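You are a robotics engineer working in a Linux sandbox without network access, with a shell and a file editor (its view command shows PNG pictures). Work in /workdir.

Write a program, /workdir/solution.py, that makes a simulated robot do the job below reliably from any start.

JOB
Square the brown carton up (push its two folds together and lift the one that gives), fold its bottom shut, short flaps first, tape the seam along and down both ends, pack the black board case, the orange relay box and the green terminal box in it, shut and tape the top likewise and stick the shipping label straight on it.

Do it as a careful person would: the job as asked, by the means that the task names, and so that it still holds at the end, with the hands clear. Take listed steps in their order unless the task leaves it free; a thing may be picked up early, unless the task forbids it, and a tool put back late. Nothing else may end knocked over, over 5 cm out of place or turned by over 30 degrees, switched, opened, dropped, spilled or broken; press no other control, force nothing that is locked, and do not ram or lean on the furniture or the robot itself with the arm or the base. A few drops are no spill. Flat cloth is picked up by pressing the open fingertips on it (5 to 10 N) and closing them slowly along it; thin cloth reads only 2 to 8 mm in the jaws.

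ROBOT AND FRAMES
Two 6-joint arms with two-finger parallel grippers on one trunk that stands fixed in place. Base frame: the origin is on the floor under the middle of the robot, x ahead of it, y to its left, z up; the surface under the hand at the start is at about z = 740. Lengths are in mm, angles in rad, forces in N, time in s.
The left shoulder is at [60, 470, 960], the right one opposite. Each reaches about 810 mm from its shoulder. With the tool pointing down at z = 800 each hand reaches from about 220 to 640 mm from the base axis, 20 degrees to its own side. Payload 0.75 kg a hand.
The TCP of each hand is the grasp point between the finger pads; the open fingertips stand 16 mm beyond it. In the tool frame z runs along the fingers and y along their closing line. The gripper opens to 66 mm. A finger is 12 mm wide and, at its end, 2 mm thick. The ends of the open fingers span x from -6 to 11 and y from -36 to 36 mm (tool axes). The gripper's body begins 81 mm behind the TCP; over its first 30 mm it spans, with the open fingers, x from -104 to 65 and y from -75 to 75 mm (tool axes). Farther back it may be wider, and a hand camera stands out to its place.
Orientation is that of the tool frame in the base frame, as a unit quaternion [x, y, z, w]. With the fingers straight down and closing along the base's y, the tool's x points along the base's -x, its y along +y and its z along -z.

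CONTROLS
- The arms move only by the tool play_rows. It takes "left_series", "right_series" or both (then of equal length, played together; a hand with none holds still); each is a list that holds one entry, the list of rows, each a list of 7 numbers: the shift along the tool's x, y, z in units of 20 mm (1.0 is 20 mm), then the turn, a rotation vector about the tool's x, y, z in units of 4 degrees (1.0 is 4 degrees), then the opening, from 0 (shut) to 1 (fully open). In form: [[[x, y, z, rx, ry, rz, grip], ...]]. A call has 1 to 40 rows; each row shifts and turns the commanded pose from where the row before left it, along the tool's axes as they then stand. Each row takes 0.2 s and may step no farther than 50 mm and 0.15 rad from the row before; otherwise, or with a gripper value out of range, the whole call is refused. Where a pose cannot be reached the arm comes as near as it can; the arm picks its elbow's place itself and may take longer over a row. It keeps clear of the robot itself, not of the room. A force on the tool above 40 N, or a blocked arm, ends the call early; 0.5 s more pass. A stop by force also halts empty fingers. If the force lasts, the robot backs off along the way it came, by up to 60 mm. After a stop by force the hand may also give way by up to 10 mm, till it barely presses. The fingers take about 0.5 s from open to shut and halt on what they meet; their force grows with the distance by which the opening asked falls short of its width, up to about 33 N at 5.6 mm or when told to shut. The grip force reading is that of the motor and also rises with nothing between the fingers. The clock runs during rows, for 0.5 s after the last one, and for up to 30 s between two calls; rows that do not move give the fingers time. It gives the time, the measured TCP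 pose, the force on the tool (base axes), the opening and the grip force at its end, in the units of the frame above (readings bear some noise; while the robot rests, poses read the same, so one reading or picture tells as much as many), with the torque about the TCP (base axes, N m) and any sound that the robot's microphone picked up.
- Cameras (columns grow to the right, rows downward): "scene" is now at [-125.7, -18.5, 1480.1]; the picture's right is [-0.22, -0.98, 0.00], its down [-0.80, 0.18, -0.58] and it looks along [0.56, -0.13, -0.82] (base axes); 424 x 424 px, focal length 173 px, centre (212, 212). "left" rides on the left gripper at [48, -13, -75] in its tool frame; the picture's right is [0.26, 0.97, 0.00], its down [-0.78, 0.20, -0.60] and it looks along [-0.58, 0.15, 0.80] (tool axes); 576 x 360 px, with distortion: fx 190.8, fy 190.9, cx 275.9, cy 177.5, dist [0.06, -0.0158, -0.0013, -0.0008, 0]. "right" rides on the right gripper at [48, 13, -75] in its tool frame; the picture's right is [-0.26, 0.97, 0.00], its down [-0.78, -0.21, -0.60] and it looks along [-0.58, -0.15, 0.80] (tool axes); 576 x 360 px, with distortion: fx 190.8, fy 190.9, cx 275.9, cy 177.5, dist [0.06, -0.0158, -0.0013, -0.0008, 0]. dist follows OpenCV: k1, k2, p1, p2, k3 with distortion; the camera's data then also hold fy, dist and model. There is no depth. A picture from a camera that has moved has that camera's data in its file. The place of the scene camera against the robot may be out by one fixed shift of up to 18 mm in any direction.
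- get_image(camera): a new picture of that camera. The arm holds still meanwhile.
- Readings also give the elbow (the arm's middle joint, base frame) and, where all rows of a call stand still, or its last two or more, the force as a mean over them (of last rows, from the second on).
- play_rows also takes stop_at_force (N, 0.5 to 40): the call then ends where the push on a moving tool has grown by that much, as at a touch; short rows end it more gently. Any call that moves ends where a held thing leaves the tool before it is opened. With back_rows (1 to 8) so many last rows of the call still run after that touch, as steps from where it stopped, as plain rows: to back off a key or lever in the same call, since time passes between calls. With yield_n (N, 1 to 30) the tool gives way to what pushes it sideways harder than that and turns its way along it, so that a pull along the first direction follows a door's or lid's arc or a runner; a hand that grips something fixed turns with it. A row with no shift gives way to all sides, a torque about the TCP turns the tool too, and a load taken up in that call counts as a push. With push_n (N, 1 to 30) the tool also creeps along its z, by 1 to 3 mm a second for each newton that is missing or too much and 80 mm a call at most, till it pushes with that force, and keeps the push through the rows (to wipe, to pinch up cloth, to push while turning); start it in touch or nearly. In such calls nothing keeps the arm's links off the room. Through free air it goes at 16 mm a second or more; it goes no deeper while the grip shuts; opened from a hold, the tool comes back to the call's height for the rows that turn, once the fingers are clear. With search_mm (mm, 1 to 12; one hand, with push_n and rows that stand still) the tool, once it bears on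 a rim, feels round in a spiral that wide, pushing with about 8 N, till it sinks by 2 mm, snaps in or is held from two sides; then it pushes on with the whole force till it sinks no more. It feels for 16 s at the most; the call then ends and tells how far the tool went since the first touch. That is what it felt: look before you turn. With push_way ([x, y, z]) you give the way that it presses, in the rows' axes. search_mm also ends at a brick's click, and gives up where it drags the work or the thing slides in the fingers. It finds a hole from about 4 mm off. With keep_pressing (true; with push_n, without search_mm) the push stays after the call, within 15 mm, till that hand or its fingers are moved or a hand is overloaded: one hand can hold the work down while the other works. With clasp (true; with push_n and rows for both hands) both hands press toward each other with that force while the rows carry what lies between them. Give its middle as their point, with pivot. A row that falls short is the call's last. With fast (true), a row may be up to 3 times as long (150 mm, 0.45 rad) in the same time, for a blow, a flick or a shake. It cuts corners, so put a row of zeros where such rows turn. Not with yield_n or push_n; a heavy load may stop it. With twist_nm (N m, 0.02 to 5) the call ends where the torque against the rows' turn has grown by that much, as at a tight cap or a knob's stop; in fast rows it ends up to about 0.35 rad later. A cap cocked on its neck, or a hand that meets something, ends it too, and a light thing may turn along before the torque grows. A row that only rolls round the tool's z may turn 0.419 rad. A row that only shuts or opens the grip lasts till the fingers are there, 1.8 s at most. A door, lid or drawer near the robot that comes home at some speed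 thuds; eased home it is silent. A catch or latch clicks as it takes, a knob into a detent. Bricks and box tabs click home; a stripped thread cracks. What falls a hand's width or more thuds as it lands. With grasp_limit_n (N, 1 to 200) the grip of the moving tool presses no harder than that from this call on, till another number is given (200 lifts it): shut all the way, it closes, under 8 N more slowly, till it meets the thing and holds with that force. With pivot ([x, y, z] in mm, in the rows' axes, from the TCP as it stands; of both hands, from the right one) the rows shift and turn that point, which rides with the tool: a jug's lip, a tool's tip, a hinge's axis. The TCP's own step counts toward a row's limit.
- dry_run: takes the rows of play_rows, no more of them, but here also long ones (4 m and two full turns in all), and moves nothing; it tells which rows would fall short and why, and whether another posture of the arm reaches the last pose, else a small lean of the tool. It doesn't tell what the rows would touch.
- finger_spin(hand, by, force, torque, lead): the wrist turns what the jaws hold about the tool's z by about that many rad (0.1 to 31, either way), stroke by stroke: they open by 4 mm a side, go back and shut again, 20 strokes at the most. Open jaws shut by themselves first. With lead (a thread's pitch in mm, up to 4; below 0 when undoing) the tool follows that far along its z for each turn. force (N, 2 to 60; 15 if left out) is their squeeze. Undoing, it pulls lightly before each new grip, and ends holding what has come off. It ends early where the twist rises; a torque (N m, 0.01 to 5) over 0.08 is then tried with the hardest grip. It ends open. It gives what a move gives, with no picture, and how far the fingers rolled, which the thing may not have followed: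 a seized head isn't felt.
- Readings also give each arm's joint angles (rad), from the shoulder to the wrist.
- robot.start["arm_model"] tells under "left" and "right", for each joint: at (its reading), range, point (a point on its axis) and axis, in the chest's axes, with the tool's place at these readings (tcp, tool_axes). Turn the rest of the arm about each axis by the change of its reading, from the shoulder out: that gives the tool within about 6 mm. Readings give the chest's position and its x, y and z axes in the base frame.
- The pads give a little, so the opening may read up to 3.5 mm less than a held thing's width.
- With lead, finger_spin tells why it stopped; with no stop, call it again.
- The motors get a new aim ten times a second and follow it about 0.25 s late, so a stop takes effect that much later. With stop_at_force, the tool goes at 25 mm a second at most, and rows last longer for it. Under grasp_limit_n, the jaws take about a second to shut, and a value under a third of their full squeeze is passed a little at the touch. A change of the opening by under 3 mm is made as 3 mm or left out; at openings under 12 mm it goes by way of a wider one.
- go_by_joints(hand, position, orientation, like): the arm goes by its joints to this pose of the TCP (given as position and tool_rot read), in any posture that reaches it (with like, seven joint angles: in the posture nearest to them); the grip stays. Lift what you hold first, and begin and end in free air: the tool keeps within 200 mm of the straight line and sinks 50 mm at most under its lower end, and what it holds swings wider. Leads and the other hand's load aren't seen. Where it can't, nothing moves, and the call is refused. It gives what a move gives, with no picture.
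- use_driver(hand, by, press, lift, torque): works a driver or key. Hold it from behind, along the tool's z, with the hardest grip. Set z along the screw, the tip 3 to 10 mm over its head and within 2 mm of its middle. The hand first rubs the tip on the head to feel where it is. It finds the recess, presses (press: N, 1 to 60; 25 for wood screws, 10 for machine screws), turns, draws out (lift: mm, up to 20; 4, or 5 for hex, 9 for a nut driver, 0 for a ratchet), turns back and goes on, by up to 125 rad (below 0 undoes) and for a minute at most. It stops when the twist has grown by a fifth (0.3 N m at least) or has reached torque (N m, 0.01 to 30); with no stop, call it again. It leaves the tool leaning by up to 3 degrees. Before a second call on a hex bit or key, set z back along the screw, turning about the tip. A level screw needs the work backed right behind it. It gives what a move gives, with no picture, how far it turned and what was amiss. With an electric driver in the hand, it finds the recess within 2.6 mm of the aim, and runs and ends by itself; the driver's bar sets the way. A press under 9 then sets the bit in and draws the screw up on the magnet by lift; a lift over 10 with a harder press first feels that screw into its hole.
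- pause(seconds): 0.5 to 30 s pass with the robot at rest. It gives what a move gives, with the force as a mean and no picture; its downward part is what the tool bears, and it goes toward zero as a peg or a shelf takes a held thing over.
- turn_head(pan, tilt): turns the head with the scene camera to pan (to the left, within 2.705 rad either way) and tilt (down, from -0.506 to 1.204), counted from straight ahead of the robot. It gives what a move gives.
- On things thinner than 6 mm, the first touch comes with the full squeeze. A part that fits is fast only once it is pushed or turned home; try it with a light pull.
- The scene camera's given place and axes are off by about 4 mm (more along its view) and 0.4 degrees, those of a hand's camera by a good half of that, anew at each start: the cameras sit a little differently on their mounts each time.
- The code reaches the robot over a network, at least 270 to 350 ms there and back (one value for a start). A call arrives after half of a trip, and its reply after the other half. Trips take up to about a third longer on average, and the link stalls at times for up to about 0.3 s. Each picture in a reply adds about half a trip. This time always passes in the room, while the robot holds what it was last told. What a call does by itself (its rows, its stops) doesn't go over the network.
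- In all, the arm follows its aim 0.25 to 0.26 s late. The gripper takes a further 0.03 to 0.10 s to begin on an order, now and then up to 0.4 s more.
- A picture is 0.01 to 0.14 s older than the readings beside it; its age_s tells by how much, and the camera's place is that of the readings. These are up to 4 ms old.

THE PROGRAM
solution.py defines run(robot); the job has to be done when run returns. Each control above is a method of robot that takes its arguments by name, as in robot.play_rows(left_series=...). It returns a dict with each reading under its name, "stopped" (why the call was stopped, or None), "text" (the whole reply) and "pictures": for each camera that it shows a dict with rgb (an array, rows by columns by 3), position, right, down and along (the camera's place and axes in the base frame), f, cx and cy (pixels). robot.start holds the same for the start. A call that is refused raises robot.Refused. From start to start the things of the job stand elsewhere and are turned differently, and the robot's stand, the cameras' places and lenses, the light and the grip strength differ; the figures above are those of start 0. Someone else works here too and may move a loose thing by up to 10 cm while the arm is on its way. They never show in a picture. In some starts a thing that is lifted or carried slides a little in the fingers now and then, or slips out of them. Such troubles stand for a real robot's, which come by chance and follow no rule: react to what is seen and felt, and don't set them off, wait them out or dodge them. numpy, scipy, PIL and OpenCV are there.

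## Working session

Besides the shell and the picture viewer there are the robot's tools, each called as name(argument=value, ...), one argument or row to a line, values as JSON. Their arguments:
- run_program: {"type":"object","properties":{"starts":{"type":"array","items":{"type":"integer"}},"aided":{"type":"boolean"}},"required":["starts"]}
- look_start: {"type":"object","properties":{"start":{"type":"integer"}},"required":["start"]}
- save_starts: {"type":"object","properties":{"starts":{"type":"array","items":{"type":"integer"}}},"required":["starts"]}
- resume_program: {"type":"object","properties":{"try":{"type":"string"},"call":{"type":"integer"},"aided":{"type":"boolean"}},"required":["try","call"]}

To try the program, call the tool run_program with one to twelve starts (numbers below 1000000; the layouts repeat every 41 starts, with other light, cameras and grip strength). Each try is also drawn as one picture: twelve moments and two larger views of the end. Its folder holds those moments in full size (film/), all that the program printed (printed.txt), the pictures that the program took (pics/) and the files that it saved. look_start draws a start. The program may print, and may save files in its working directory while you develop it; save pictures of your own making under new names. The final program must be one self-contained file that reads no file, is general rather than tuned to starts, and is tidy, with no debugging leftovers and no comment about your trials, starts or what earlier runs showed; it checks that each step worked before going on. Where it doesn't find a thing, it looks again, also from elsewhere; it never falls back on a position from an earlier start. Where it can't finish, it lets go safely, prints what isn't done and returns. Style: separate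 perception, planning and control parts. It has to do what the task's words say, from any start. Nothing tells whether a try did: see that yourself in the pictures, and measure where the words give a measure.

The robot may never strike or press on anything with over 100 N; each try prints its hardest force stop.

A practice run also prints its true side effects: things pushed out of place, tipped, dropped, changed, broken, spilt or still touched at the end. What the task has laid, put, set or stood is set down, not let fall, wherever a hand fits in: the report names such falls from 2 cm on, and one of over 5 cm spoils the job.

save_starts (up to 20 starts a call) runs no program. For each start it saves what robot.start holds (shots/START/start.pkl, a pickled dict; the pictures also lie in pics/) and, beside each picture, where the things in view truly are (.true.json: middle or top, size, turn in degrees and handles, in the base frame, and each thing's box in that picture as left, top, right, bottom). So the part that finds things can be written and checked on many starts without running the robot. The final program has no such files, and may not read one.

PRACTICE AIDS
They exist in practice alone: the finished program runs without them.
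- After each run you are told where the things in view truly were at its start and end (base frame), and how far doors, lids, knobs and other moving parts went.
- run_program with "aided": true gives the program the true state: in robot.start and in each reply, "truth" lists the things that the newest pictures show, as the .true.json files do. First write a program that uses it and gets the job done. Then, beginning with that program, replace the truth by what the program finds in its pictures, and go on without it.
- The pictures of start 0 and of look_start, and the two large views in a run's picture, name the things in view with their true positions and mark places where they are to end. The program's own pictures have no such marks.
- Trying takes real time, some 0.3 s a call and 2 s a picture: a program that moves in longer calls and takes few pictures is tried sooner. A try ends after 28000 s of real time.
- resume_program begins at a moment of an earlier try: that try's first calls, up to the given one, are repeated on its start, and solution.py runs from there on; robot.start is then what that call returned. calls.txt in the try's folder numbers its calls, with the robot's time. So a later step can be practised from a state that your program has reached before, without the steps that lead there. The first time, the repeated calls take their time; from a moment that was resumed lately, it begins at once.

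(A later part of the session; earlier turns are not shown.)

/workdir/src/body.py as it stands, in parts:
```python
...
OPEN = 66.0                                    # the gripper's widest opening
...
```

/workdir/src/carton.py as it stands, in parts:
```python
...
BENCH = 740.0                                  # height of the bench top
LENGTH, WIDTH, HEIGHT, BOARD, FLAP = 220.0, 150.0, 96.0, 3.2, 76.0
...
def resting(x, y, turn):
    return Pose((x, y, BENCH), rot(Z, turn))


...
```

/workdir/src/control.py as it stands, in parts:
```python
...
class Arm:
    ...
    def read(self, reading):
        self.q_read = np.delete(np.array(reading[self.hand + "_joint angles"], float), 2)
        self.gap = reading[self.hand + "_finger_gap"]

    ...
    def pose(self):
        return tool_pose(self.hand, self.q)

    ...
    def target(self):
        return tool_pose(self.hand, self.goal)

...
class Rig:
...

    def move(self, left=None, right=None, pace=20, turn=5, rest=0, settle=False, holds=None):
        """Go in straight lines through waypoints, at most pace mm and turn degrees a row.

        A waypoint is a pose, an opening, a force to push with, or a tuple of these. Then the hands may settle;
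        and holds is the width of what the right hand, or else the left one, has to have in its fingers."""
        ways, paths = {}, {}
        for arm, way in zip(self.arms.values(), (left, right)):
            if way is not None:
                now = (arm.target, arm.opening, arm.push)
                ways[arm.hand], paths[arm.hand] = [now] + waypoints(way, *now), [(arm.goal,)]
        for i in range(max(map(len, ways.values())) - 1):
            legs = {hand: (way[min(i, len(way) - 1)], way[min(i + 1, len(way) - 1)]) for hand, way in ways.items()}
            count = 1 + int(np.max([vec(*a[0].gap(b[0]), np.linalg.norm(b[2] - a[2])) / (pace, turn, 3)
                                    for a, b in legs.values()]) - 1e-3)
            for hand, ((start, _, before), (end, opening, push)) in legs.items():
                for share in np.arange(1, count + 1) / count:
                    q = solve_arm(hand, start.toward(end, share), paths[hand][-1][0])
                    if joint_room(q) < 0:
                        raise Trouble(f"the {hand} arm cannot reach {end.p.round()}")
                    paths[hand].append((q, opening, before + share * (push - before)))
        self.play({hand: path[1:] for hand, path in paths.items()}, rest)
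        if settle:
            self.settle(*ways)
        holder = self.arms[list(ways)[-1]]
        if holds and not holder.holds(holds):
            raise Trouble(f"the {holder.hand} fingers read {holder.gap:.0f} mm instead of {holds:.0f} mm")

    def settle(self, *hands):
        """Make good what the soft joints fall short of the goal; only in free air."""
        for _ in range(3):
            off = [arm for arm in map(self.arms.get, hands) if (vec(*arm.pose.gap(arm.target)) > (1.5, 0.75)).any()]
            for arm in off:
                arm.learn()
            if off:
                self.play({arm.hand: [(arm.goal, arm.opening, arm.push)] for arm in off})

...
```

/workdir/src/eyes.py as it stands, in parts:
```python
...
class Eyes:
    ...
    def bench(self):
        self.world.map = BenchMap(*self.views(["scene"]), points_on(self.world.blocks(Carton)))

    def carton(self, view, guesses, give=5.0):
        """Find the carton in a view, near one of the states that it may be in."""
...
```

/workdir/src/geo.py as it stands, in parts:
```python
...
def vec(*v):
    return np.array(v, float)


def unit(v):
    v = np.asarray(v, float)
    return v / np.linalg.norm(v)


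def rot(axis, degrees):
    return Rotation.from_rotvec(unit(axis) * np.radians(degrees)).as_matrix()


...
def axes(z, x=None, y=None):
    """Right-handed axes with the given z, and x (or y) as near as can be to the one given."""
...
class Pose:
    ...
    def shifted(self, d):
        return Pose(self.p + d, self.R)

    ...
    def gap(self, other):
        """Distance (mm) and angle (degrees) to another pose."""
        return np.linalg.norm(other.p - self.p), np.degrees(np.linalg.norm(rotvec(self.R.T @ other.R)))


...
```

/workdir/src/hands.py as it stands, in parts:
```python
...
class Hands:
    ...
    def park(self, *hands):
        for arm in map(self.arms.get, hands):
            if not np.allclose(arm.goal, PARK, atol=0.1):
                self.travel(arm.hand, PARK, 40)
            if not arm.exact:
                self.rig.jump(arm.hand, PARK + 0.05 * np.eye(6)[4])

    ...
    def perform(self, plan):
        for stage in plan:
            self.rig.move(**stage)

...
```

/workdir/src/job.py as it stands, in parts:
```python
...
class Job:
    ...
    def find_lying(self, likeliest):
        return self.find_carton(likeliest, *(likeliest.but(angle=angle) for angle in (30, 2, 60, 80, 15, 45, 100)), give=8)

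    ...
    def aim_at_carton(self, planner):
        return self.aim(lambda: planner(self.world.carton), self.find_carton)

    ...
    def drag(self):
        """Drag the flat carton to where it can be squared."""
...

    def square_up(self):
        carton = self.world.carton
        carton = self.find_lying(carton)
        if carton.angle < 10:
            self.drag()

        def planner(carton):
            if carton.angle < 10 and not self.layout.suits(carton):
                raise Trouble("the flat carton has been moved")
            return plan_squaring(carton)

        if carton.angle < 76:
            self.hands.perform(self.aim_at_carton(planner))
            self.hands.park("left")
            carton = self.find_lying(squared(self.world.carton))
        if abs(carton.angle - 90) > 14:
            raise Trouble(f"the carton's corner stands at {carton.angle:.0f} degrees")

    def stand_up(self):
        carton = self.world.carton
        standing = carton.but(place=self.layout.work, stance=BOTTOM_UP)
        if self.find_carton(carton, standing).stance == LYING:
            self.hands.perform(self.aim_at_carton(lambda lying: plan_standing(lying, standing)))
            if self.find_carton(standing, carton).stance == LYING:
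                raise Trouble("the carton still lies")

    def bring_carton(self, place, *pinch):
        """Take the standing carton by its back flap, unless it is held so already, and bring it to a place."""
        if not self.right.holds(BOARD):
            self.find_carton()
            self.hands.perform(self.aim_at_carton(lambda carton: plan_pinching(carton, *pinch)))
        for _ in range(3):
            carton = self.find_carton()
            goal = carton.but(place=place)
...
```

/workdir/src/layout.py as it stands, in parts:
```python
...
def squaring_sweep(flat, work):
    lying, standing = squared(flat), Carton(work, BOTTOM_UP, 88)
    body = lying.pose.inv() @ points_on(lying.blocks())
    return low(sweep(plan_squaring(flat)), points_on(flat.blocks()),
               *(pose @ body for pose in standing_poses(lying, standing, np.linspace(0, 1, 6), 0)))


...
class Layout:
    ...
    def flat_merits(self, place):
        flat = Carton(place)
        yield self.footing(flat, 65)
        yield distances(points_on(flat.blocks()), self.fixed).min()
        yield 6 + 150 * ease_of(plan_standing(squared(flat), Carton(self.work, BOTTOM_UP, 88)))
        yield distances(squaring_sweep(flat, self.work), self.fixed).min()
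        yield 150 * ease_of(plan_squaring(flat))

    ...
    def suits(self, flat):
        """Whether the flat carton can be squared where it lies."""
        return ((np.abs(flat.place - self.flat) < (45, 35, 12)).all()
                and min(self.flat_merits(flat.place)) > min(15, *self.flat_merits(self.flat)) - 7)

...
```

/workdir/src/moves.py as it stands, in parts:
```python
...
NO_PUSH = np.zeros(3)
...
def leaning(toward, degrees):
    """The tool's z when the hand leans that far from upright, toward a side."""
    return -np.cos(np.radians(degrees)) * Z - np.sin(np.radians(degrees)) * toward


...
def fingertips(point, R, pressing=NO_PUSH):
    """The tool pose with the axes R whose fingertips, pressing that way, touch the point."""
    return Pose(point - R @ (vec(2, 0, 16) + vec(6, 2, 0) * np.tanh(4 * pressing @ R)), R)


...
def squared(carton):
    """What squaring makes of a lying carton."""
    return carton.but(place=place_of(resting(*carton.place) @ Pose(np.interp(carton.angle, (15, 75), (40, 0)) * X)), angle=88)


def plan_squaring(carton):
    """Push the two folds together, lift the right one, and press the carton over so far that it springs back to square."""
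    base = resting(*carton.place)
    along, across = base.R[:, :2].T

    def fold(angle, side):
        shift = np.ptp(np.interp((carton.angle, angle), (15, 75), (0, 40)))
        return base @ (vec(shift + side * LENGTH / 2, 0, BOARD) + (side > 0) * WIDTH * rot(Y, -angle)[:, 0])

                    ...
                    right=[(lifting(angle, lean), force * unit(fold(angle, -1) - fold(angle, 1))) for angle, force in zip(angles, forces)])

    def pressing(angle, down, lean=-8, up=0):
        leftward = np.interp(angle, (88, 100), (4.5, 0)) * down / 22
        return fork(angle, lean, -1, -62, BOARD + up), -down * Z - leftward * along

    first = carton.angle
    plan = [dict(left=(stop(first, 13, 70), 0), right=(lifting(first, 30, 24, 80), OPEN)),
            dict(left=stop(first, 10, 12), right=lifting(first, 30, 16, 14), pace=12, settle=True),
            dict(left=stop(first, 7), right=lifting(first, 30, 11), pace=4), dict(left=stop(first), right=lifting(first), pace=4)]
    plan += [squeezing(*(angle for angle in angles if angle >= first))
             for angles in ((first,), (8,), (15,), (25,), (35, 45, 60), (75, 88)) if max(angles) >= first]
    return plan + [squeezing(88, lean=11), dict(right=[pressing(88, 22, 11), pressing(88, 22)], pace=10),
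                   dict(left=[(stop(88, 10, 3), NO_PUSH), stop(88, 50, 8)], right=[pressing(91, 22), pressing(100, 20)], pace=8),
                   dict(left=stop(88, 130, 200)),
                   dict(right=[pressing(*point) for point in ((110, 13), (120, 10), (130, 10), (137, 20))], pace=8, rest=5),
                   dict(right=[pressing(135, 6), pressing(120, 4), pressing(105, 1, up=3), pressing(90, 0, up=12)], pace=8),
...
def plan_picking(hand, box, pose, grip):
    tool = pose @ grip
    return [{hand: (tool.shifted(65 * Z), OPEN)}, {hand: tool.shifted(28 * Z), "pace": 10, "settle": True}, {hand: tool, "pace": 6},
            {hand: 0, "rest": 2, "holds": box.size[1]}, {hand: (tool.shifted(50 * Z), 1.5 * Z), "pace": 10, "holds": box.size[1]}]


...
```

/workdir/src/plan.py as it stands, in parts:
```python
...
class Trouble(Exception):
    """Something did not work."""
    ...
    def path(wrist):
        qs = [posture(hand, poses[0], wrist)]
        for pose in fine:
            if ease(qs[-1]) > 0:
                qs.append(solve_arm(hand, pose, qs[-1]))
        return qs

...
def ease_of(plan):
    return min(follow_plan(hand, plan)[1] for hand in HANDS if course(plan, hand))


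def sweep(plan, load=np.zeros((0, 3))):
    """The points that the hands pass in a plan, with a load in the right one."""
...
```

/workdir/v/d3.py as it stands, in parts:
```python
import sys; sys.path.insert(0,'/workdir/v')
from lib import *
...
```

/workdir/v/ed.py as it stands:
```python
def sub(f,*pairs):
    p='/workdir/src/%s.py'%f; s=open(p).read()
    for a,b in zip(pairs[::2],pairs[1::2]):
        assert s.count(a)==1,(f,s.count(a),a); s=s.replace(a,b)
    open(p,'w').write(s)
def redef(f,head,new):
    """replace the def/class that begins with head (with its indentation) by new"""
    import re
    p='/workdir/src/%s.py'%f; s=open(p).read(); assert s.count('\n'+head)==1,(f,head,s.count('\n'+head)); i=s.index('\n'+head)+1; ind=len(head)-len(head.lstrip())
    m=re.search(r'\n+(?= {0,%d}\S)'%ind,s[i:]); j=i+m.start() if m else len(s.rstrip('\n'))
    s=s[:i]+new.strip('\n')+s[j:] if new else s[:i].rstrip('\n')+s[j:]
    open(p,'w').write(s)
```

run_program(
  starts=[1,2,13],
  aided=true,
)

```text
start 1: the program ran to its end; ended at 561 s after 271 calls; force stops 4, the hardest at 54 N; side effects: none; picture: runs/061_start1/film.png
truly, at the start (base frame, mm): brown carton middle [418.0, -223.0, 742.0], turned -88.0 degrees; black board case middle [355.0, 125.0, 753.0], turned -2.0 degrees; brown carton inside top [376.0, -224.0, 818.0], turned -88.0 degrees; orange relay box middle [303.0, -67.0, 757.0], turned -179.0 degrees; green terminal box middle [476.0, -50.0, 755.0], turned 150.0 degrees; shipping label middle [506.0, 129.0, 815.0], turned -106.0 degrees; brown carton left bottom flap middle [334.0, -191.0, 748.0], turned to 0.0 degrees (shut 90.0, open 0.0); brown carton front bottom flap middle [332.0, -226.0, 742.0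], turned to 0.0 degrees (shut 90.0, open 0.0); brown carton left wall middle [416.0, -188.0, 748.0], turned to 2.0 degrees (shut 90.0, open 0.0); brown carton back bottom flap middle [338.0, -376.0, 751.0], turned to 0.0 degrees (shut 90.0, open 0.0); brown carton back wall middle [424.0, -372.0, 751.0], turned to 178.0 degrees (shut 90.0, open 0.0); brown carton left top flap middle [499.0, -184.0, 748.0], turned to 0.0 degrees (shut 90.0, open 0.0); brown carton front top flap middle [504.0, -219.0, 742.0], turned to 0.0 degrees (shut 90.0, open 0.0); brown carton back top flap middle [510.0, -369.0, 751.0], turned to 0.0 degrees (shut 90.0, open 0.0); label feeder middle [531.0, 122.0, 777.0], turned -106.0 degrees; blue tape gun middle [466.0, -541.0, 769.0], turned -16.0 degrees
truly, at the end (base frame, mm): brown carton middle [390.0, -203.0, 742.0], turned -74.0 degrees; black board case middle [355.0, 125.0, 753.0], turned -2.0 degrees; brown carton inside top [349.0, -215.0, 819.0], turned -74.0 degrees; orange relay box middle [624.0, -462.0, 757.0], turned 60.0 degrees; green terminal box middle [421.0, 13.0, 755.0], turned -174.0 degrees; shipping label middle [506.0, 129.0, 815.0], turned -106.0 degrees
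truly, parts that move: brown carton left bottom flap turns from 90 (shut) to 0 (open) degrees: 0 at the start, 0 to 0.4 on the way, 0.4 at the end; brown carton front bottom flap turns from 90 (shut) to 0 (open) degrees: 0 at the start, -0.1 to 0 on the way, -0.1 at the end; brown carton left wall turns from 90 (shut) to 0 (open) degrees: 2 at the start, 2 to 2.1 on the way, 2 at the end; brown carton back bottom flap turns from 90 (shut) to 0 (open) degrees: 0 at the start, 0 to 0.5 on the way, 0.5 at the end; brown carton back wall turns from 90 (shut) to 0 (open) degrees: 178 at the start, 177.9 to 178 on the way, 178 at the end; brown carton left top flap turns from 90 (shut) to 0 (open) degrees: 0 at the start, 0 to 0.4 on the way, 0.4 at the end; brown carton front top flap turns from 90 (shut) to 0 (open) degrees: 0 at the start, 0 to 0.2 on the way, -0 at the end; brown carton back top flap turns from 90 (shut) to 0 (open) degrees: 0 at the start, 0 to 0.5 on the way, 0.3 at the end

start 2: the program ran to its end; ended at 512 s after 256 calls; force stops 4, the hardest at 56 N; side effects: none; picture: runs/061_start2/film.png
truly, at the start (base frame, mm): brown carton middle [386.0, -93.0, 742.0], turned -72.0 degrees; black board case middle [463.0, 256.0, 753.0], turned 63.0 degrees; brown carton inside top [346.0, -106.0, 818.0], turned -72.0 degrees; orange relay box middle [345.0, 115.0, 757.0], turned -28.0 degrees; green terminal box middle [501.0, 108.0, 755.0], turned -76.0 degrees; shipping label middle [612.0, 158.0, 815.0], turned -76.0 degrees; brown carton left bottom flap middle [296.0, -86.0, 748.0], turned to 0.0 degrees (shut 90.0, open 0.0); brown carton front bottom flap middle [304.0, -120.0, 742.0], turned to 0.0 degrees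 (shut 90.0, open 0.0); brown carton left wall middle [375.0, -60.0, 748.0], turned to 2.0 degrees (shut 90.0, open 0.0); brown carton back bottom flap middle [351.0, -263.0, 751.0], turned to 0.0 degrees (shut 90.0, open 0.0); brown carton back wall middle [433.0, -236.0, 751.0], turned to 178.0 degrees (shut 90.0, open 0.0); brown carton left top flap middle [453.0, -34.0, 748.0], turned to 0.0 degrees (shut 90.0, open 0.0); brown carton front top flap middle [468.0, -66.0, 742.0], turned to 0.0 degrees (shut 90.0, open 0.0); brown carton back top flap middle [515.0, -208.0, 751.0], turned to 0.0 degrees (shut 90.0, open 0.0); label feeder middle [637.0, 164.0, 777.0], turned -76.0 degrees
truly, at the end (base frame, mm): brown carton middle [391.0, -147.0, 742.0], turned -72.0 degrees; black board case middle [463.0, 256.0, 753.0], turned 63.0 degrees; brown carton inside top [350.0, -160.0, 819.0], turned -72.0 degrees; orange relay box middle [384.0, 144.0, 757.0], turned -60.0 degrees; green terminal box middle [501.0, 108.0, 755.0], turned -76.0 degrees; shipping label middle [612.0, 158.0, 815.0], turned -76.0 degrees
truly, parts that move: brown carton left bottom flap turns from 90 (shut) to 0 (open) degrees: 0 at the start, 0 to 0.4 on the way, 0.3 at the end; brown carton front bottom flap turns from 90 (shut) to 0 (open) degrees: 0 at the start, -0.1 to 0.2 on the way, 0 at the end; brown carton left wall turns from 90 (shut) to 0 (open) degrees: 2 at the start, 2 to 2.1 on the way, 2 at the end; brown carton back bottom flap turns from 90 (shut) to 0 (open) degrees: 0 at the start, 0 to 0.6 on the way, 0.4 at the end; brown carton back wall turns from 90 (shut) to 0 (open) degrees: 178 at the start, 177.9 to 178 on the way, 178 at the end; brown carton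 left top flap turns from 90 (shut) to 0 (open) degrees: 0 at the start, 0 to 0.4 on the way, 0.4 at the end; brown carton front top flap turns from 90 (shut) to 0 (open) degrees: 0 at the start, -0.1 to 0.1 on the way, -0.1 at the end; brown carton back top flap turns from 90 (shut) to 0 (open) degrees: 0 at the start, 0 to 0.6 on the way, 0.6 at the end

start 13: the program ran to its end; ended at 563 s after 297 calls; force stops 4, the hardest at 52 N; side effects: none; picture: runs/061_start13/film.png
truly, at the start (base frame, mm): brown carton middle [455.0, -192.0, 742.0], turned -88.0 degrees; black board case middle [354.0, 124.0, 753.0], turned 17.0 degrees; brown carton inside top [413.0, -193.0, 818.0], turned -88.0 degrees; orange relay box middle [362.0, -22.0, 757.0], turned -5.0 degrees; green terminal box middle [499.0, -11.0, 755.0], turned -92.0 degrees; shipping label middle [609.0, 25.0, 815.0], turned -79.0 degrees; brown carton back bottom flap middle [373.0, -344.0, 751.0], turned to 0.0 degrees (shut 90.0, open 0.0); brown carton back wall middle [460.0, -341.0, 751.0], turned to 178.0 degrees (shut 90.0, open 0.0); brown carton front bottom flap middle [369.0, -194.0, 742.0], turned to 0.0 degrees (shut 90.0, open 0.0); brown carton back top flap middle [546.0, -339.0, 751.0], turned to 0.0 degrees (shut 90.0, open 0.0); brown carton left bottom flap middle [372.0, -159.0, 748.0], turned to 0.0 degrees (shut 90.0, open 0.0); brown carton left wall middle [454.0, -156.0, 748.0], turned to 2.0 degrees (shut 90.0, open 0.0); brown carton front top flap middle [541.0, -189.0, 742.0], turned to 0.0 degrees (shut 90.0, open 0.0); brown carton left top flap middle [536.0, -154.0, 748.0], turned to 0.0 degrees (shut 90.0, open 0.0); label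 feeder middle [634.0, 30.0, 777.0], turned -79.0 degrees; carton leaflet middle [822.0, -341.0, 873.0], turned -94.0 degrees
truly, at the end (base frame, mm): black board case middle [354.0, 124.0, 753.0], turned 17.0 degrees; brown carton inside top [363.0, -223.0, 819.0], turned -77.0 degrees; orange relay box middle [438.0, 70.0, 757.0], turned 31.0 degrees; green terminal box middle [504.0, 13.0, 755.0], turned -119.0 degrees; shipping label middle [609.0, 25.0, 815.0], turned -79.0 degrees
truly, parts that move: brown carton back bottom flap turns from 90 (shut) to 0 (open) degrees: 0 at the start, 0 to 0.5 on the way, 0.4 at the end; brown carton back wall turns from 90 (shut) to 0 (open) degrees: 178 at the start, 177.9 to 178 on the way, 178 at the end; brown carton front bottom flap turns from 90 (shut) to 0 (open) degrees: 0 at the start, -0.1 to 0 on the way, -0 at the end; brown carton back top flap turns from 90 (shut) to 0 (open) degrees: 0 at the start, 0 to 0.5 on the way, 0.4 at the end; brown carton left bottom flap turns from 90 (shut) to 0 (open) degrees: 0 at the start, 0 to 0.5 on the way, 0.4 at the end; brown carton left wall turns from 90 (shut) to 0 (open) degrees: 2 at the start, 2 to 2.1 on the way, 2 at the end; brown carton front top flap turns from 90 (shut) to 0 (open) degrees: 0 at the start, 0 to 0.1 on the way, 0.1 at the end; brown carton left top flap turns from 90 (shut) to 0 (open) degrees: 0 at the start, 0 to 0.4 on the way, 0.3 at the end
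```

```bash
cd /workdir && cat > lc <<'EOF'
#!/bin/bash
# lc RUN FROM TO : compact log
./lg "$@" 2>/dev/null | grep -v '^#[0-9]* \(scene\|left\|right\)$' | sed -E 's/ g2[0-9]\.[0-9]//; s/heard: //; s/stopped in row ([0-9]+) \((left|right) hand\): the force.*/STOP\1/; s/^! Trouble: a move ended early: stopped.*/! Trouble stop/; s/ \|carton / C/' | cut -c1-150
EOF
chmod +x lc; for s in 2 13; do ./lc 61_$s | grep -B8 -A3 -m1 STOP; done
```

```text
#117 L(365 -12 755) e(-1 -1 1)1 F(-6 15 4) R(483 -345 783) e(1 -1 -2)1 F(13 -16 -6) C(400 -125 745) y-71 t2
#118 L(366 -12 755) e(-1 -1 1)0 F(-4 14 3) R(481 -345 801) e(1 -4 -2)0 F(11 -15 -4) C(400 -125 751) y-72 t5
#119 L(367 -15 754) e(-1 2 1)1 F(-14 28 9) R(484 -344 827) e(4 -6 -0)1 F(9 -12 -3) C(402 -127 759) y-71 t9
#120 L(372 -42 755) e(-3 -5 3)1 F(1 -2 3) R(465 -300 891) e(-3 7 -3)1 F(2 -1 -6) C(405 -146 794) y-71 t28
#121 L(374 -47 752) e(-4 -1 1)1 F(2 -1 0) R(462 -271 918) e(12 -18 5)2 F(6 -10 5) C(404 -145 806) y-71 t36
!#124 auto pictures
#125 L(375 -47 753) e(-3 -1 1)0 F(2 -1 -4) R(469 -265 926) e(22 -21 20)4 F(-1 -17 21) C(405 -139 813) y-70 t41
!#128 auto pictures
!#129 R(469 -262 930) e(24 -22 13)20 F(5 2 2) STOP10
!#132 auto pictures
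! at play:1723 < move:1745 < perform:1913 < square_up:2185
! Trouble: a move ended early: STOP10
!#129 auto pictures
#130 L(379 -90 760) e(-10 -10 7)1 F(-11 17 2) R(477 -382 824) e(-6 24 -3)3 F(0 -2 -5) C(413 -201 774) y-71 t15
!#133 auto pictures
#134 L(391 -109 763) e(-3 -8 11)1 F(10 -13 -4) R(471 -367 892) e(-3 8 -2)1 F(6 -1 -4) C(416 -208 793) y-72 t28
#135 L(396 -115 763) e(-1 -6 12)1 F(8 -10 -3) R(467 -340 918) e(9 -20 4)2 F(10 -11 6) C(418 -208 806) y-73 t36
!#138 auto pictures
#139 L(396 -113 762) e(-1 -5 11)1 F(4 -2 -1) R(469 -333 927) e(13 -21 21)4 F(-0 -16 21) C(417 -202 813) y-73 t41
!#142 auto pictures
!#143 R(471 -330 931) e(16 -23 15)19 F(0 0 3) STOP9
!#146 auto pictures
! at play:1723 < move:1745 < perform:1913 < square_up:2185
! Trouble: a move ended early: STOP9
```

```bash
cd /workdir && cat > /tmp/e.py <<'EOF'
import sys; sys.path.insert(0,'/workdir/v')
from ed import *
redef('moves','def plan_squaring(','''
class Squaring:
    """The parts of squaring a lying carton. It only gives if its folds are pushed together at the height of their creases.

    floor is how much higher than thought the right hand has felt the bench to be."""

    def __init__(self, carton, floor=0.0):
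        self.first, self.base, self.floor = carton.angle, resting(*carton.place), floor
        self.along, self.across = self.base.R[:, :2].T

    def fold(self, angle, side):
        shift = np.ptp(np.interp((self.first, angle), (15, 75), (0, 40)))
        return self.base @ (vec(shift + side * LENGTH / 2, 0, BOARD) + (side > 0) * WIDTH * rot(Y, -angle)[:, 0])

    def stop(self, angle, away=0, up=0):
        """The shut left hand on the bench at the left fold."""
        R = axes(leaning(-self.along, 38), x=-self.across)
        return fingertips(self.fold(angle, -1) - (2 + away) * self.along + (up - 2) * Z, R)

    def fork(self, angle, away=0, up=0, lean=30, finger=1):
        """The open right hand with its right fingertip (1) or its left one (-1) at the right fold."""
        R = axes(leaning(self.along, lean), x=-self.across)
        tip = self.fold(angle, 1) + away * self.along + (up + self.floor - 1) * Z
        return fingertips(tip, R).shifted(-finger * np.sign(self.along @ R[:, 1]) * OPEN / 2 * R[:, 1])

    def feeling(self):
        """Both hands come down beside the folds; those of a flat carton are low enough for both to feel the bench."""
        first, flat = self.first, self.first < 6
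        down = (BENCH + 2 - self.fold(first, 1)[2]) * flat
        return [dict(left=(self.stop(first, 13, 70), 0), right=(self.fork(first, 22, 70), OPEN)),
                dict(left=self.stop(first, 10, 12), right=self.fork(first, 13, down + 12), pace=12, settle=True),
                dict(left=(self.stop(first, 8), -4 * Z), right=(self.fork(first, 13, down), -6 * Z * flat), pace=4, rest=1)]

    def gripping(self):
        return [dict(right=(self.fork(self.first, 8), NO_PUSH), pace=4, settle=0.8),
                dict(left=(self.stop(self.first), -2 * Z), right=self.fork(self.first), pace=4)] + self.lifting((self.first,))

    def lifting(self, *stretches):
        def stage(angles):
            forces = np.interp(angles, (8, 15, 25, 35, 45, 60), (20, 16, 12, 8, 6, 5))
            downs = np.interp(angles, (8, 15, 60, 88), (-2, 0, 0, 4))
            return dict(left=[(self.stop(a), force * self.along + min(down, 0) * Z) for a, force, down in zip(angles, forces, downs)],
                        right=[(self.fork(a), force * unit(self.fold(a, -1) - self.fold(a, 1)) - max(down, 0) * Z)
                               for a, force, down in zip(angles, forces, downs)], pace=10)

        return [stage([angle for angle in angles if angle >= self.first]) for angles in stretches if max(angles) >= self.first]

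    def opening(self):
        return self.lifting((8,), (15,), (22, 30))

    def finishing(self):
        """Up to square; then the right hand presses on top, the left one leaves, and the carton is bent over and let back."""
        def pressing(angle, down, up=0):
            return self.fork(angle, -64, BOARD + 1 + up, -8, -1), -down * (Z + np.interp(angle, (88, 100), (0.2, 0)) * self.along)

        return self.lifting((35, 45, 60), (75, 88)) + [
            dict(right=[(self.fork(88, lean=3), -4.5 * self.along - 12 * Z), pressing(88, 22)], pace=10),
            dict(left=[(self.stop(88, 10, 3), NO_PUSH), self.stop(88, 50, 8)], right=[pressing(91, 22), pressing(100, 20)], pace=8),
            dict(left=self.stop(88, 130, 200)),
            dict(right=[pressing(*point) for point in ((110, 13), (120, 10), (130, 10), (137, 20))], pace=8, rest=5),
            dict(right=[pressing(*point) for point in ((135, 6), (120, 4), (105, 1, 3), (90, 0, 12))], pace=8),
            dict(right=self.fork(88, -40, 60, 10, -1))]

    def plan(self):
        return self.feeling() + self.gripping() + self.opening() + self.finishing()
''')
sub('layout','sweep(plan_squaring(flat))','sweep(Squaring(flat).plan())','ease_of(plan_squaring(flat))','ease_of(Squaring(flat).plan())')
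redef('job','    def square_up(self','''
    def square_up(self):
        def planner(carton):
            if carton.angle < 10 and not self.layout.suits(carton):
                raise Trouble("the flat carton has been moved")
            return Squaring(carton).plan()

        if self.find_lying(self.world.carton).angle < 10:
            self.drag()
        if self.world.carton.angle < 76:
            self.aim_at_carton(planner)
            self.hands.perform(Squaring(self.world.carton).feeling())
            self.push_folds(Squaring(self.world.carton, self.right.pose.p[2] - self.right.target.p[2]))
            self.hands.park("left")
            self.find_lying(squared(self.world.carton))
        if abs(self.world.carton.angle - 90) > 14:
            raise Trouble(f"the carton's corner stands at {self.world.carton.angle:.0f} degrees")

    def push_folds(self, squaring):
        def excess():
            """How much farther apart than planned the hands are."""
            return self.left.pose.gap(self.right.pose)[0] - self.left.target.gap(self.right.target)[0]

        self.hands.perform(squaring.gripping())
        before = excess()
        if before < -20:
            raise Trouble("a fingertip has missed its fold")
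        self.hands.perform(squaring.opening())
        if not -20 < excess() - before < 7:
            self.hands.perform(squaring.lifting((squaring.first,)))
            raise Trouble("the carton does not give")
        self.hands.perform(squaring.finishing())
''')
sub('control','rest=0, settle=False, holds=None):','rest=0, settle=0, holds=None):','''        if settle:
            self.settle(*ways)''','''        if settle:
            self.settle(*ways, height=settle)''','''    def settle(self, *hands):
        """Make good what the soft joints fall short of the goal; only in free air."""
        for _ in range(3):
            off = [arm for arm in map(self.arms.get, hands) if (vec(*arm.pose.gap(arm.target)) > (1.5, 0.75)).any()]''',
'''    def settle(self, *hands, height=1.5):
        """Make good what the soft joints fall short of the goal; only in free air."""
        for _ in range(3):
            off = [arm for arm in map(self.arms.get, hands)
                   if (vec(*arm.pose.gap(arm.target), abs(arm.pose.p[2] - arm.target.p[2])) > (1.5, 0.75, height)).any()]''')
import re
p='/workdir/src/moves.py'; s=open(p).read().replace('settle=True','settle=1.5').replace('"settle": True','"settle": 1.5'); open(p,'w').write(s)
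EOF
python3 /tmp/e.py; v/aud 0 3 25 13; ./mk stop=5
```

```text
0 (450 -180 -90) 1163s cpu15 flat(435 -190 -72) work(425 -180 -65) pack(435 -255 -110) Dlr Gs o:L(400 110 -60) b:L(395 -35 135) o:L(395 -35 -25) g:L(380 -35 155) | square up/q3 left=2 tapetom/q3 left=1
3 (346 -207 -80) 1173s cpu26 flat(360 -210 -68) work(345 -190 -71) Dlr g:L(540 150 180) | stick on/stand left=-3
25 (474 -302 -66) 1229s cpu30 flat(405 -190 -68) work(425 -190 -65) pack(405 -255 -110) Dr Gs g:R(620 -150 -120) o:L(400 90 120) Nb:r(485 21 70) b:R(365 -35 -25) g:R(350 -35 155) | tapetom/q3 left=-4 tapetop/q3 left=-1 stick on/ease left=3
13 (464 -186 -88) 1197s cpu14 flat(405 -190 -68) work(395 -190 -65) pack(395 -255 -110) Dlr g:R(480 30 90) o:L(500 110 -30) |
02:05:37 2537 lines
```

run_program(
  starts=[1,2,13],
  aided=true,
)

```text
start 1: the program ran to its end; ended at 530 s after 218 calls; force stops 0; side effects: sp carton back bottom is still touched; sp carton front bottom is still touched; picture: runs/062_start1/film.png
truly, at the start (base frame, mm): brown carton middle [418.0, -223.0, 742.0], turned -88.0 degrees; black board case middle [355.0, 125.0, 753.0], turned -2.0 degrees; brown carton inside top [376.0, -224.0, 818.0], turned -88.0 degrees; orange relay box middle [303.0, -67.0, 757.0], turned -179.0 degrees; green terminal box middle [476.0, -50.0, 755.0], turned 150.0 degrees; shipping label middle [506.0, 129.0, 815.0], turned -106.0 degrees; brown carton left bottom flap middle [334.0, -191.0, 748.0], turned to 0.0 degrees (shut 90.0, open 0.0); brown carton front bottom flap middle [332.0, -226.0, 742.0], turned to 0.0 degrees (shut 90.0, open 0.0); brown carton left wall middle [416.0, -188.0, 748.0], turned to 2.0 degrees (shut 90.0, open 0.0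); brown carton back bottom flap middle [338.0, -376.0, 751.0], turned to 0.0 degrees (shut 90.0, open 0.0); brown carton back wall middle [424.0, -372.0, 751.0], turned to 178.0 degrees (shut 90.0, open 0.0); brown carton left top flap middle [499.0, -184.0, 748.0], turned to 0.0 degrees (shut 90.0, open 0.0); brown carton front top flap middle [504.0, -219.0, 742.0], turned to 0.0 degrees (shut 90.0, open 0.0); brown carton back top flap middle [510.0, -369.0, 751.0], turned to 0.0 degrees (shut 90.0, open 0.0); label feeder middle [531.0, 122.0, 777.0], turned -106.0 degrees; blue tape gun middle [466.0, -541.0, 769.0], turned -16.0 degrees
truly, at the end (base frame, mm): brown carton middle [308.0, -205.0, 864.0], turned -63.0 degrees; black board case middle [355.0, 125.0, 753.0], turned -2.0 degrees; brown carton inside top [376.0, -170.0, 906.0], turned -63.0 degrees; orange relay box middle [621.0, -464.0, 757.0], turned 60.0 degrees; green terminal box middle [476.0, 17.0, 755.0], turned -179.0 degrees; shipping label middle [506.0, 129.0, 815.0], turned -106.0 degrees; brown carton front bottom flap middle [342.0, -188.0, 912.0], turned to 90.3 degrees (shut 90.0, open 0.0); brown carton left wall middle [327.0, -73.0, 864.0], turned to 87.4 degrees (shut 90.0, open 0.0); brown carton back bottom flap middle [413.0, -159.0, 912.0], turned to 90.3 degrees (shut 90.0, open 0.0); brown carton right bottom flap middle [412.0, -238.0, 908.0], turned to 90.0 degrees (shut 90.0, open 0.0); brown carton back wall middle [447.0, -141.0, 864.0], turned to 92.6 degrees (shut 90.0, open 0.0); brown carton right wall middle [428.0, -273.0, 864.0], turned to 87.4 degrees (shut 90.0, open 0.0); brown carton left top flap middle [327.0, -73.0, 781.0], turned to 0.0 degrees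 (shut 90.0, open 0.0); brown carton front top flap middle [306.0, -206.0, 778.0], turned to -2.0 degrees (shut 90.0, open 0.0); brown carton back top flap middle [446.0, -142.0, 778.0], turned to 1.5 degrees (shut 90.0, open 0.0); label feeder middle [531.0, 122.0, 777.0], turned -106.0 degrees
truly, parts that move: brown carton left bottom flap turns from 90 (shut) to 0 (open) degrees: 0 at the start, 0 to 97.5 on the way, 90 at the end; brown carton front bottom flap turns from 90 (shut) to 0 (open) degrees: 0 at the start, 0 to 90.3 on the way, 90.3 at the end; brown carton left wall turns from 90 (shut) to 0 (open) degrees: 2 at the start, 2 to 135.1 on the way, 87.4 at the end; brown carton back bottom flap turns from 90 (shut) to 0 (open) degrees: 0 at the start, -1.6 to 90.3 on the way, 90.3 at the end; brown carton back wall turns from 90 (shut) to 0 (open) degrees: 178 at the start, 45 to 178 on the way, 92.6 at the end; brown carton left top flap turns from 90 (shut) to 0 (open) degrees: 0 at the start, 0 to 0 on the way, 0 at the end; brown carton front top flap turns from 90 (shut) to 0 (open) degrees: 0 at the start, -2 to 0.5 on the way, -2 at the end; brown carton back top flap turns from 90 (shut) to 0 (open) degrees: 0 at the start, -3.4 to 1.5 on the way, 1.5 at the end

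start 2: the program ran to its end; ended at 435 s after 195 calls; force stops 0; side effects: none; picture: runs/062_start2/film.png
truly, at the start (base frame, mm): brown carton middle [386.0, -93.0, 742.0], turned -72.0 degrees; black board case middle [463.0, 256.0, 753.0], turned 63.0 degrees; brown carton inside top [346.0, -106.0, 818.0], turned -72.0 degrees; orange relay box middle [345.0, 115.0, 757.0], turned -28.0 degrees; green terminal box middle [501.0, 108.0, 755.0], turned -76.0 degrees; shipping label middle [612.0, 158.0, 815.0], turned -76.0 degrees; brown carton left bottom flap middle [296.0, -86.0, 748.0], turned to 0.0 degrees (shut 90.0, open 0.0); brown carton front bottom flap middle [304.0, -120.0, 742.0], turned to 0.0 degrees (shut 90.0, open 0.0); brown carton left wall middle [375.0, -60.0, 748.0], turned to 2.0 degrees (shut 90.0, open 0.0); brown carton back bottom flap middle [351.0, -263.0, 751.0], turned to 0.0 degrees (shut 90.0, open 0.0); brown carton back wall middle [433.0, -236.0, 751.0], turned to 178.0 degrees (shut 90.0, open 0.0); brown carton left top flap middle [453.0, -34.0, 748.0], turned to 0.0 degrees (shut 90.0, open 0.0); brown carton front top flap middle [468.0, -66.0, 742.0], turned to 0.0 degrees (shut 90.0, open 0.0); brown carton back top flap middle [515.0, -208.0, 751.0], turned to 0.0 degrees (shut 90.0, open 0.0); label feeder middle [637.0, 164.0, 777.0], turned -76.0 degrees
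truly, at the end (base frame, mm): brown carton middle [440.0, -295.0, 864.0], turned -40.0 degrees; black board case middle [463.0, 256.0, 753.0], turned 63.0 degrees; brown carton inside top [490.0, -237.0, 906.0], turned -40.0 degrees; orange relay box middle [381.0, 149.0, 757.0], turned -61.0 degrees; green terminal box middle [501.0, 108.0, 755.0], turned -76.0 degrees; shipping label middle [612.0, 158.0, 815.0], turned -76.0 degrees; brown carton front bottom flap middle [440.0, -296.0, 950.0], turned to -0.9 degrees (shut 90.0, open 0.0)
truly, parts that move: brown carton left bottom flap turns from 90 (shut) to 0 (open) degrees: 0 at the start, 0 to 18.4 on the way, 6.4 at the end; brown carton front bottom flap turns from 90 (shut) to 0 (open) degrees: 0 at the start, -0.9 to 0.1 on the way, -0.9 at the end; brown carton left wall turns from 90 (shut) to 0 (open) degrees: 2 at the start, 2 to 135.1 on the way, 99.3 at the end; brown carton back bottom flap turns from 90 (shut) to 0 (open) degrees: 0 at the start, -10.1 to 1.3 on the way, -1.4 at the end; brown carton back wall turns from 90 (shut) to 0 (open) degrees: 178 at the start, 45 to 178 on the way, 80.7 at the end; brown carton left top flap turns from 90 (shut) to 0 (open) degrees: 0 at the start, 0 to 0 on the way, 0 at the end; brown carton front top flap turns from 90 (shut) to 0 (open) degrees: 0 at the start, -2 to 0.3 on the way, -0.2 at the end; brown carton back top flap turns from 90 (shut) to 0 (open) degrees: 0 at the start, -1.2 to 2.1 on the way, 1.5 at the end

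start 13: the program ran to its end; ended at 479 s after 201 calls; force stops 0; side effects: sp carton back bottom is still touched; sp carton front bottom is still touched; picture: runs/062_start13/film.png
truly, at the start (base frame, mm): brown carton middle [455.0, -192.0, 742.0], turned -88.0 degrees; black board case middle [354.0, 124.0, 753.0], turned 17.0 degrees; brown carton inside top [413.0, -193.0, 818.0], turned -88.0 degrees; orange relay box middle [362.0, -22.0, 757.0], turned -5.0 degrees; green terminal box middle [499.0, -11.0, 755.0], turned -92.0 degrees; shipping label middle [609.0, 25.0, 815.0], turned -79.0 degrees; brown carton back bottom flap middle [373.0, -344.0, 751.0], turned to 0.0 degrees (shut 90.0, open 0.0); brown carton back wall middle [460.0, -341.0, 751.0], turned to 178.0 degrees (shut 90.0, open 0.0); brown carton front bottom flap middle [369.0, -194.0, 742.0], turned to 0.0 degrees (shut 90.0, open 0.0); brown carton back top flap middle [546.0, -339.0, 751.0], turned to 0.0 degrees (shut 90.0, open 0.0); brown carton left bottom flap middle [372.0, -159.0, 748.0], turned to 0.0 degrees (shut 90.0, open 0.0); brown carton left wall middle [454.0, -156.0, 748.0], turned to 2.0 degrees (shut 90.0, open 0.0); brown carton front top flap middle [541.0, -189.0, 742.0], turned to 0.0 degrees (shut 90.0, open 0.0); brown carton left top flap middle [536.0, -154.0, 748.0], turned to 0.0 degrees (shut 90.0, open 0.0); label feeder middle [634.0, 30.0, 777.0], turned -79.0 degrees; carton leaflet middle [822.0, -341.0, 873.0], turned -94.0 degrees
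truly, at the end (base frame, mm): brown carton middle [313.0, -220.0, 864.0], turned -62.0 degrees; black board case middle [354.0, 124.0, 753.0], turned 17.0 degrees; brown carton inside top [381.0, -184.0, 906.0], turned -62.0 degrees; orange relay box middle [437.0, 71.0, 757.0], turned 30.0 degrees; green terminal box middle [501.0, 11.0, 755.0], turned -120.0 degrees; shipping label middle [609.0, 25.0, 815.0], turned -79.0 degrees; brown carton left bottom flap middle [347.0, -122.0, 908.0], turned to 90.0 degrees (shut 90.0, open 0.0); brown carton front bottom flap middle [347.0, -202.0, 912.0], turned to 90.3 degrees (shut 90.0, open 0.0); brown carton back bottom flap middle [418.0, -170.0, 912.0], turned to 90.3 degrees (shut 90.0, open 0.0); brown carton left wall middle [330.0, -87.0, 864.0], turned to 87.8 degrees (shut 90.0, open 0.0); brown carton right bottom flap middle [418.0, -250.0, 908.0], turned to 90.0 degrees (shut 90.0, open 0.0); brown carton back wall middle [451.0, -152.0, 864.0], turned to 92.2 degrees (shut 90.0, open 0.0); brown carton right wall middle [435.0, -285.0, 864.0], turned to 87.8 degrees (shut 90.0, open 0.0); brown carton left top flap middle [330.0, -87.0, 781.0], turned to 0.0 degrees (shut 90.0, open 0.0); brown carton front top flap middle [313.0, -220.0, 778.0], turned to -0.2 degrees (shut 90.0, open 0.0); brown carton back top flap middle [452.0, -152.0, 778.0], turned to -1.0 degrees (shut 90.0, open 0.0)
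truly, parts that move: brown carton back bottom flap turns from 90 (shut) to 0 (open) degrees: 0 at the start, -1.6 to 90.3 on the way, 90.3 at the end; brown carton back wall turns from 90 (shut) to 0 (open) degrees: 178 at the start, 45 to 178 on the way, 92.2 at the end; brown carton front bottom flap turns from 90 (shut) to 0 (open) degrees: 0 at the start, 0 to 90.3 on the way, 90.3 at the end; brown carton back top flap turns from 90 (shut) to 0 (open) degrees: 0 at the start, -1 to 2.1 on the way, -1 at the end; brown carton left bottom flap turns from 90 (shut) to 0 (open) degrees: 0 at the start, 0 to 98.1 on the way, 90 at the end; brown carton left wall turns from 90 (shut) to 0 (open) degrees: 2 at the start, 2 to 135.1 on the way, 87.8 at the end; brown carton front top flap turns from 90 (shut) to 0 (open) degrees: 0 at the start, -3 to 1.6 on the way, -0.2 at the end; brown carton left top flap turns from 90 (shut) to 0 (open) degrees: 0 at the start, 0 to 0 on the way, 0 at the end
```

```bash
cd /workdir && ./lg 62 e | cut -c1-130; ./lc 62_2 | awk '/^@2/{p=1} p' | grep -B17 -A32 -m1 'Lw=135' | grep -v 'closely\|thing'
```

```text
02:13:25
== 062_start1
@1 find the other things (#42, 120 s, cpu 7)
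* layout (405 -190 -68) (385 -180 -65) (385 -255 -110)
@5 tape its bottom (#218, 529 s, cpu 47)
! exit
@end (#218, 529 s, cpu 47)
== 062_start13
@1 find the other things (#41, 125 s, cpu 7)
* layout (405 -190 -68) (385 -190 -65) (385 -255 -110)
@5 tape its bottom (#201, 478 s, cpu 28)
! exit
@end (#201, 478 s, cpu 28)
== 062_start2
@1 find the other things (#42, 129 s, cpu 7)
* layout (405 -130 -72) (385 -170 -65) (385 -255 -110)
@2 square the carton up (#49, 129 s, cpu 12)
*89 closely orange(345 116 153) err(13 88 2) NO f0.00
@4 fold its bottom shut (#154, 358 s, cpu 25)
!#163 auto pictures
!#167 auto pictures
!#171 auto pictures
! at move:1772 < perform:1936 < run:1940 < shut:2259
! Trouble: the left fingers read 43 mm instead of 3 mm
@4 fold its bottom shut (#177, 401 s, cpu 27)
! at approach:1928 < aim:2059 < aim_at_carton:2070 < bring_carton:2240 < shut:2259
! Trouble: the right arm cannot reach all the way
@4 fold its bottom shut (#183, 413 s, cpu 29)
! at approach:1928 < aim:2059 < aim_at_carton:2070 < bring_carton:2240 < shut:2259
! Trouble: the right arm cannot reach all the way
@4 fold its bottom shut (#189, 424 s, cpu 30)
! at approach:1928 < aim:2059 < aim_at_carton:2070 < bring_carton:2240 < shut:2259
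! Trouble: the right arm cannot reach all the way
! Not done: fold its bottom shut; tape its bottom; turn it over; open it wide; pack the black board case; pack the orange relay bo
@end (#195, 435 s, cpu 31)
#117 L(365 4 824) e(1 -0 0)0 R(489 -373 848) e(-0 -1 1)0
#118 L(368 0 768) e(2 -1 3)0 R(482 -364 784) e(-4 -1 1)1
#119 L(366 1 766) e(0 -1 0)0 R(488 -363 783) e(2 0 -0)1
#120 R(485 -364 783) e(-1 -0 -0)1
#121 L(363 2 751) e(-3 2 -2)0 F(-9 12 16) R(486 -364 770) e(-0 -0 -2)1 F(-4 -2 7)
#122 R(487 -359 775) e(2 -1 0)0
#123 R(484 -358 776) e(-0 1 1)0
#124 L(367 -6 753) e(-1 2 -1)0 F(-8 9 9) R(480 -351 777) e(-1 -0 2)0
#125 L(366 -9 753) e(-2 -1 -1)0 F(-1 12 2) R(480 -350 778) e(-2 1 3)1 F(9 -17 -4)
#126 L(366 -9 753) e(-2 -1 -1)0 F(-0 13 4) R(479 -348 793) e(-2 2 1)1 F(12 -17 -4) Lw=8
#127 L(366 -9 752) e(-3 -0 -2)0 F(-4 11 3) R(478 -345 810) e(-3 1 1)1 F(12 -14 -4) Lw=15
#128 L(369 -17 753) e(-2 1 -0)0 F(-7 14 7) R(476 -338 849) e(-3 3 4)1 F(4 -6 -3) C(405 -133 742) y-72 t0 Lw=31
#129 L(378 -36 753) e(-0 1 -0)0 F(-8 12 5) R(465 -308 903) e(-3 1 2)0 F(2 -3 -3) C(413 -154 742) y-72 t0 Lw=60
#130 L(379 -46 752) e(-2 0 -2)0 F(-8 13 4) R(448 -254 923) e(-1 -3 3)0 F(12 -2 5) C(415 -165 742) y-72 t0 Lw=87
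#131 R(444 -239 917) e(-1 0 2)0 F(-6 -9 20)
#132 L(365 -0 763) e(-1 -2 1)1 R(431 -203 913) e(-4 6 0)1 F(-5 -2 17) Lw=102
#133 L(338 77 954) e(-2 -0 -0)0
#134 R(414 -140 873) e(5 -9 5)0 F(-10 -13 26) C(421 -173 742) y-72 t0 Lw=135
#135 R(441 -235 930) e(-3 -0 3)1 C(417 -174 742) y-72 t0 Lw=88
#136 R(450 -266 961) e(-4 1 1)1
#137 L(324 497 1267) e(-0 1 -1)0
*138 carton ly (419 -172 -71) a88 (0 0 -0 0) err(2 1 -0 0) a88 f0.91 f0.52 f0.50 f0.91 f0.91 f0.50 f0.91 f0.90
@3 stand it bottom up (#138, 323 s, cpu 24)
*139 carton ly (419 -173 -71) a88 (0 0 -0 0) err(2 2 -0 0) a88 f0.91 f0.58
#140 R(450 -267 963) e(-4 -0 2)1
#141 R(288 -277 895) e(1 2 0)1
#142 R(286 -279 896) e(-1 -0 1)0
*143 carton ly (419 -173 -71) a88 (0 0 -0 0) err(1 2 -0 0) a88 f0.91
#144 R(286 -279 895) e(-1 -1 1)0
#145 R(320 -253 896) e(-1 -2 1)0
#146 R(323 -249 892) e(1 2 -3)0
#147 R(321 -250 898) e(-1 0 3)0
#148 R(322 -251 893) e(0 -1 -1)0
#149 R(322 -251 893) e(1 -1 -2)0 g2.6
#150 R(321 -251 911) e(-0 -1 -4)1 g2.4 C(412 -176 755) y-72 t2
#151 R(392 -220 1034) e(3 -3 -7)1 g2.4 C(348 -198 843) y-68 t47
#152 R(474 -176 994) e(3 -2 -7)1 g2.4 C(316 -202 873) y-65 t89
#153 R(474 -178 980) e(3 -4 -4)0 g2.4 C(315 -203 864) y-65 t90
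*154 carton bu (387 -173 -65) a87 (0 1 1 -0) err(1 1 0 0) a87 f0.93 f0.34
@4 fold its bottom shut (#154, 358 s, cpu 25)
*155 carton bu (387 -173 -65) a87 (0 2 1 -0) err(1 2 0 0) a87 f0.93 f0.93 f0.77 f0.73 f0.72 f0.58
*156 carton bu (387 -173 -65) a87 (0 2 2 -0) err(1 2 0 0) a87 f0.93
#157 L(321 498 1270) e(-3 1 3)1
#158 L(395 -9 973) e(-1 1 -0)0
#159 L(407 -63 968) e(-12 -4 -4)2 F(-13 18 2) R(478 -181 980) e(7 -7 -4)1 F(-5 -7 8) g2.6 C(345 -255 864) y-66 t90 BB=-3 LB=16 Lw=109
#160 L(417 -90 962) e(-13 -7 8)2 F(-16 23 10) R(487 -193 979) e(16 -20 -5)4 F(-3 -9 8) g3.5 C(376 -291 864) y-67 t90 BB=-9 Lw=124
!#163 auto pictures
#164 L(416 -96 942) e(-14 -13 22)2 F(-5 8 21) g53.0 R(490 -196 978) e(19 -23 -5)5 F(14 -4 12) g4.0 C(386 -300 864) y-67 t90 Lw=128
!#167 auto pictures
#168 L(417 -94 934) e(-13 -11 13)2 F(-5 4 14) g42.6 C(411 -308 864) y-66 t90 BB=-6 LB=10 Lw=135
```

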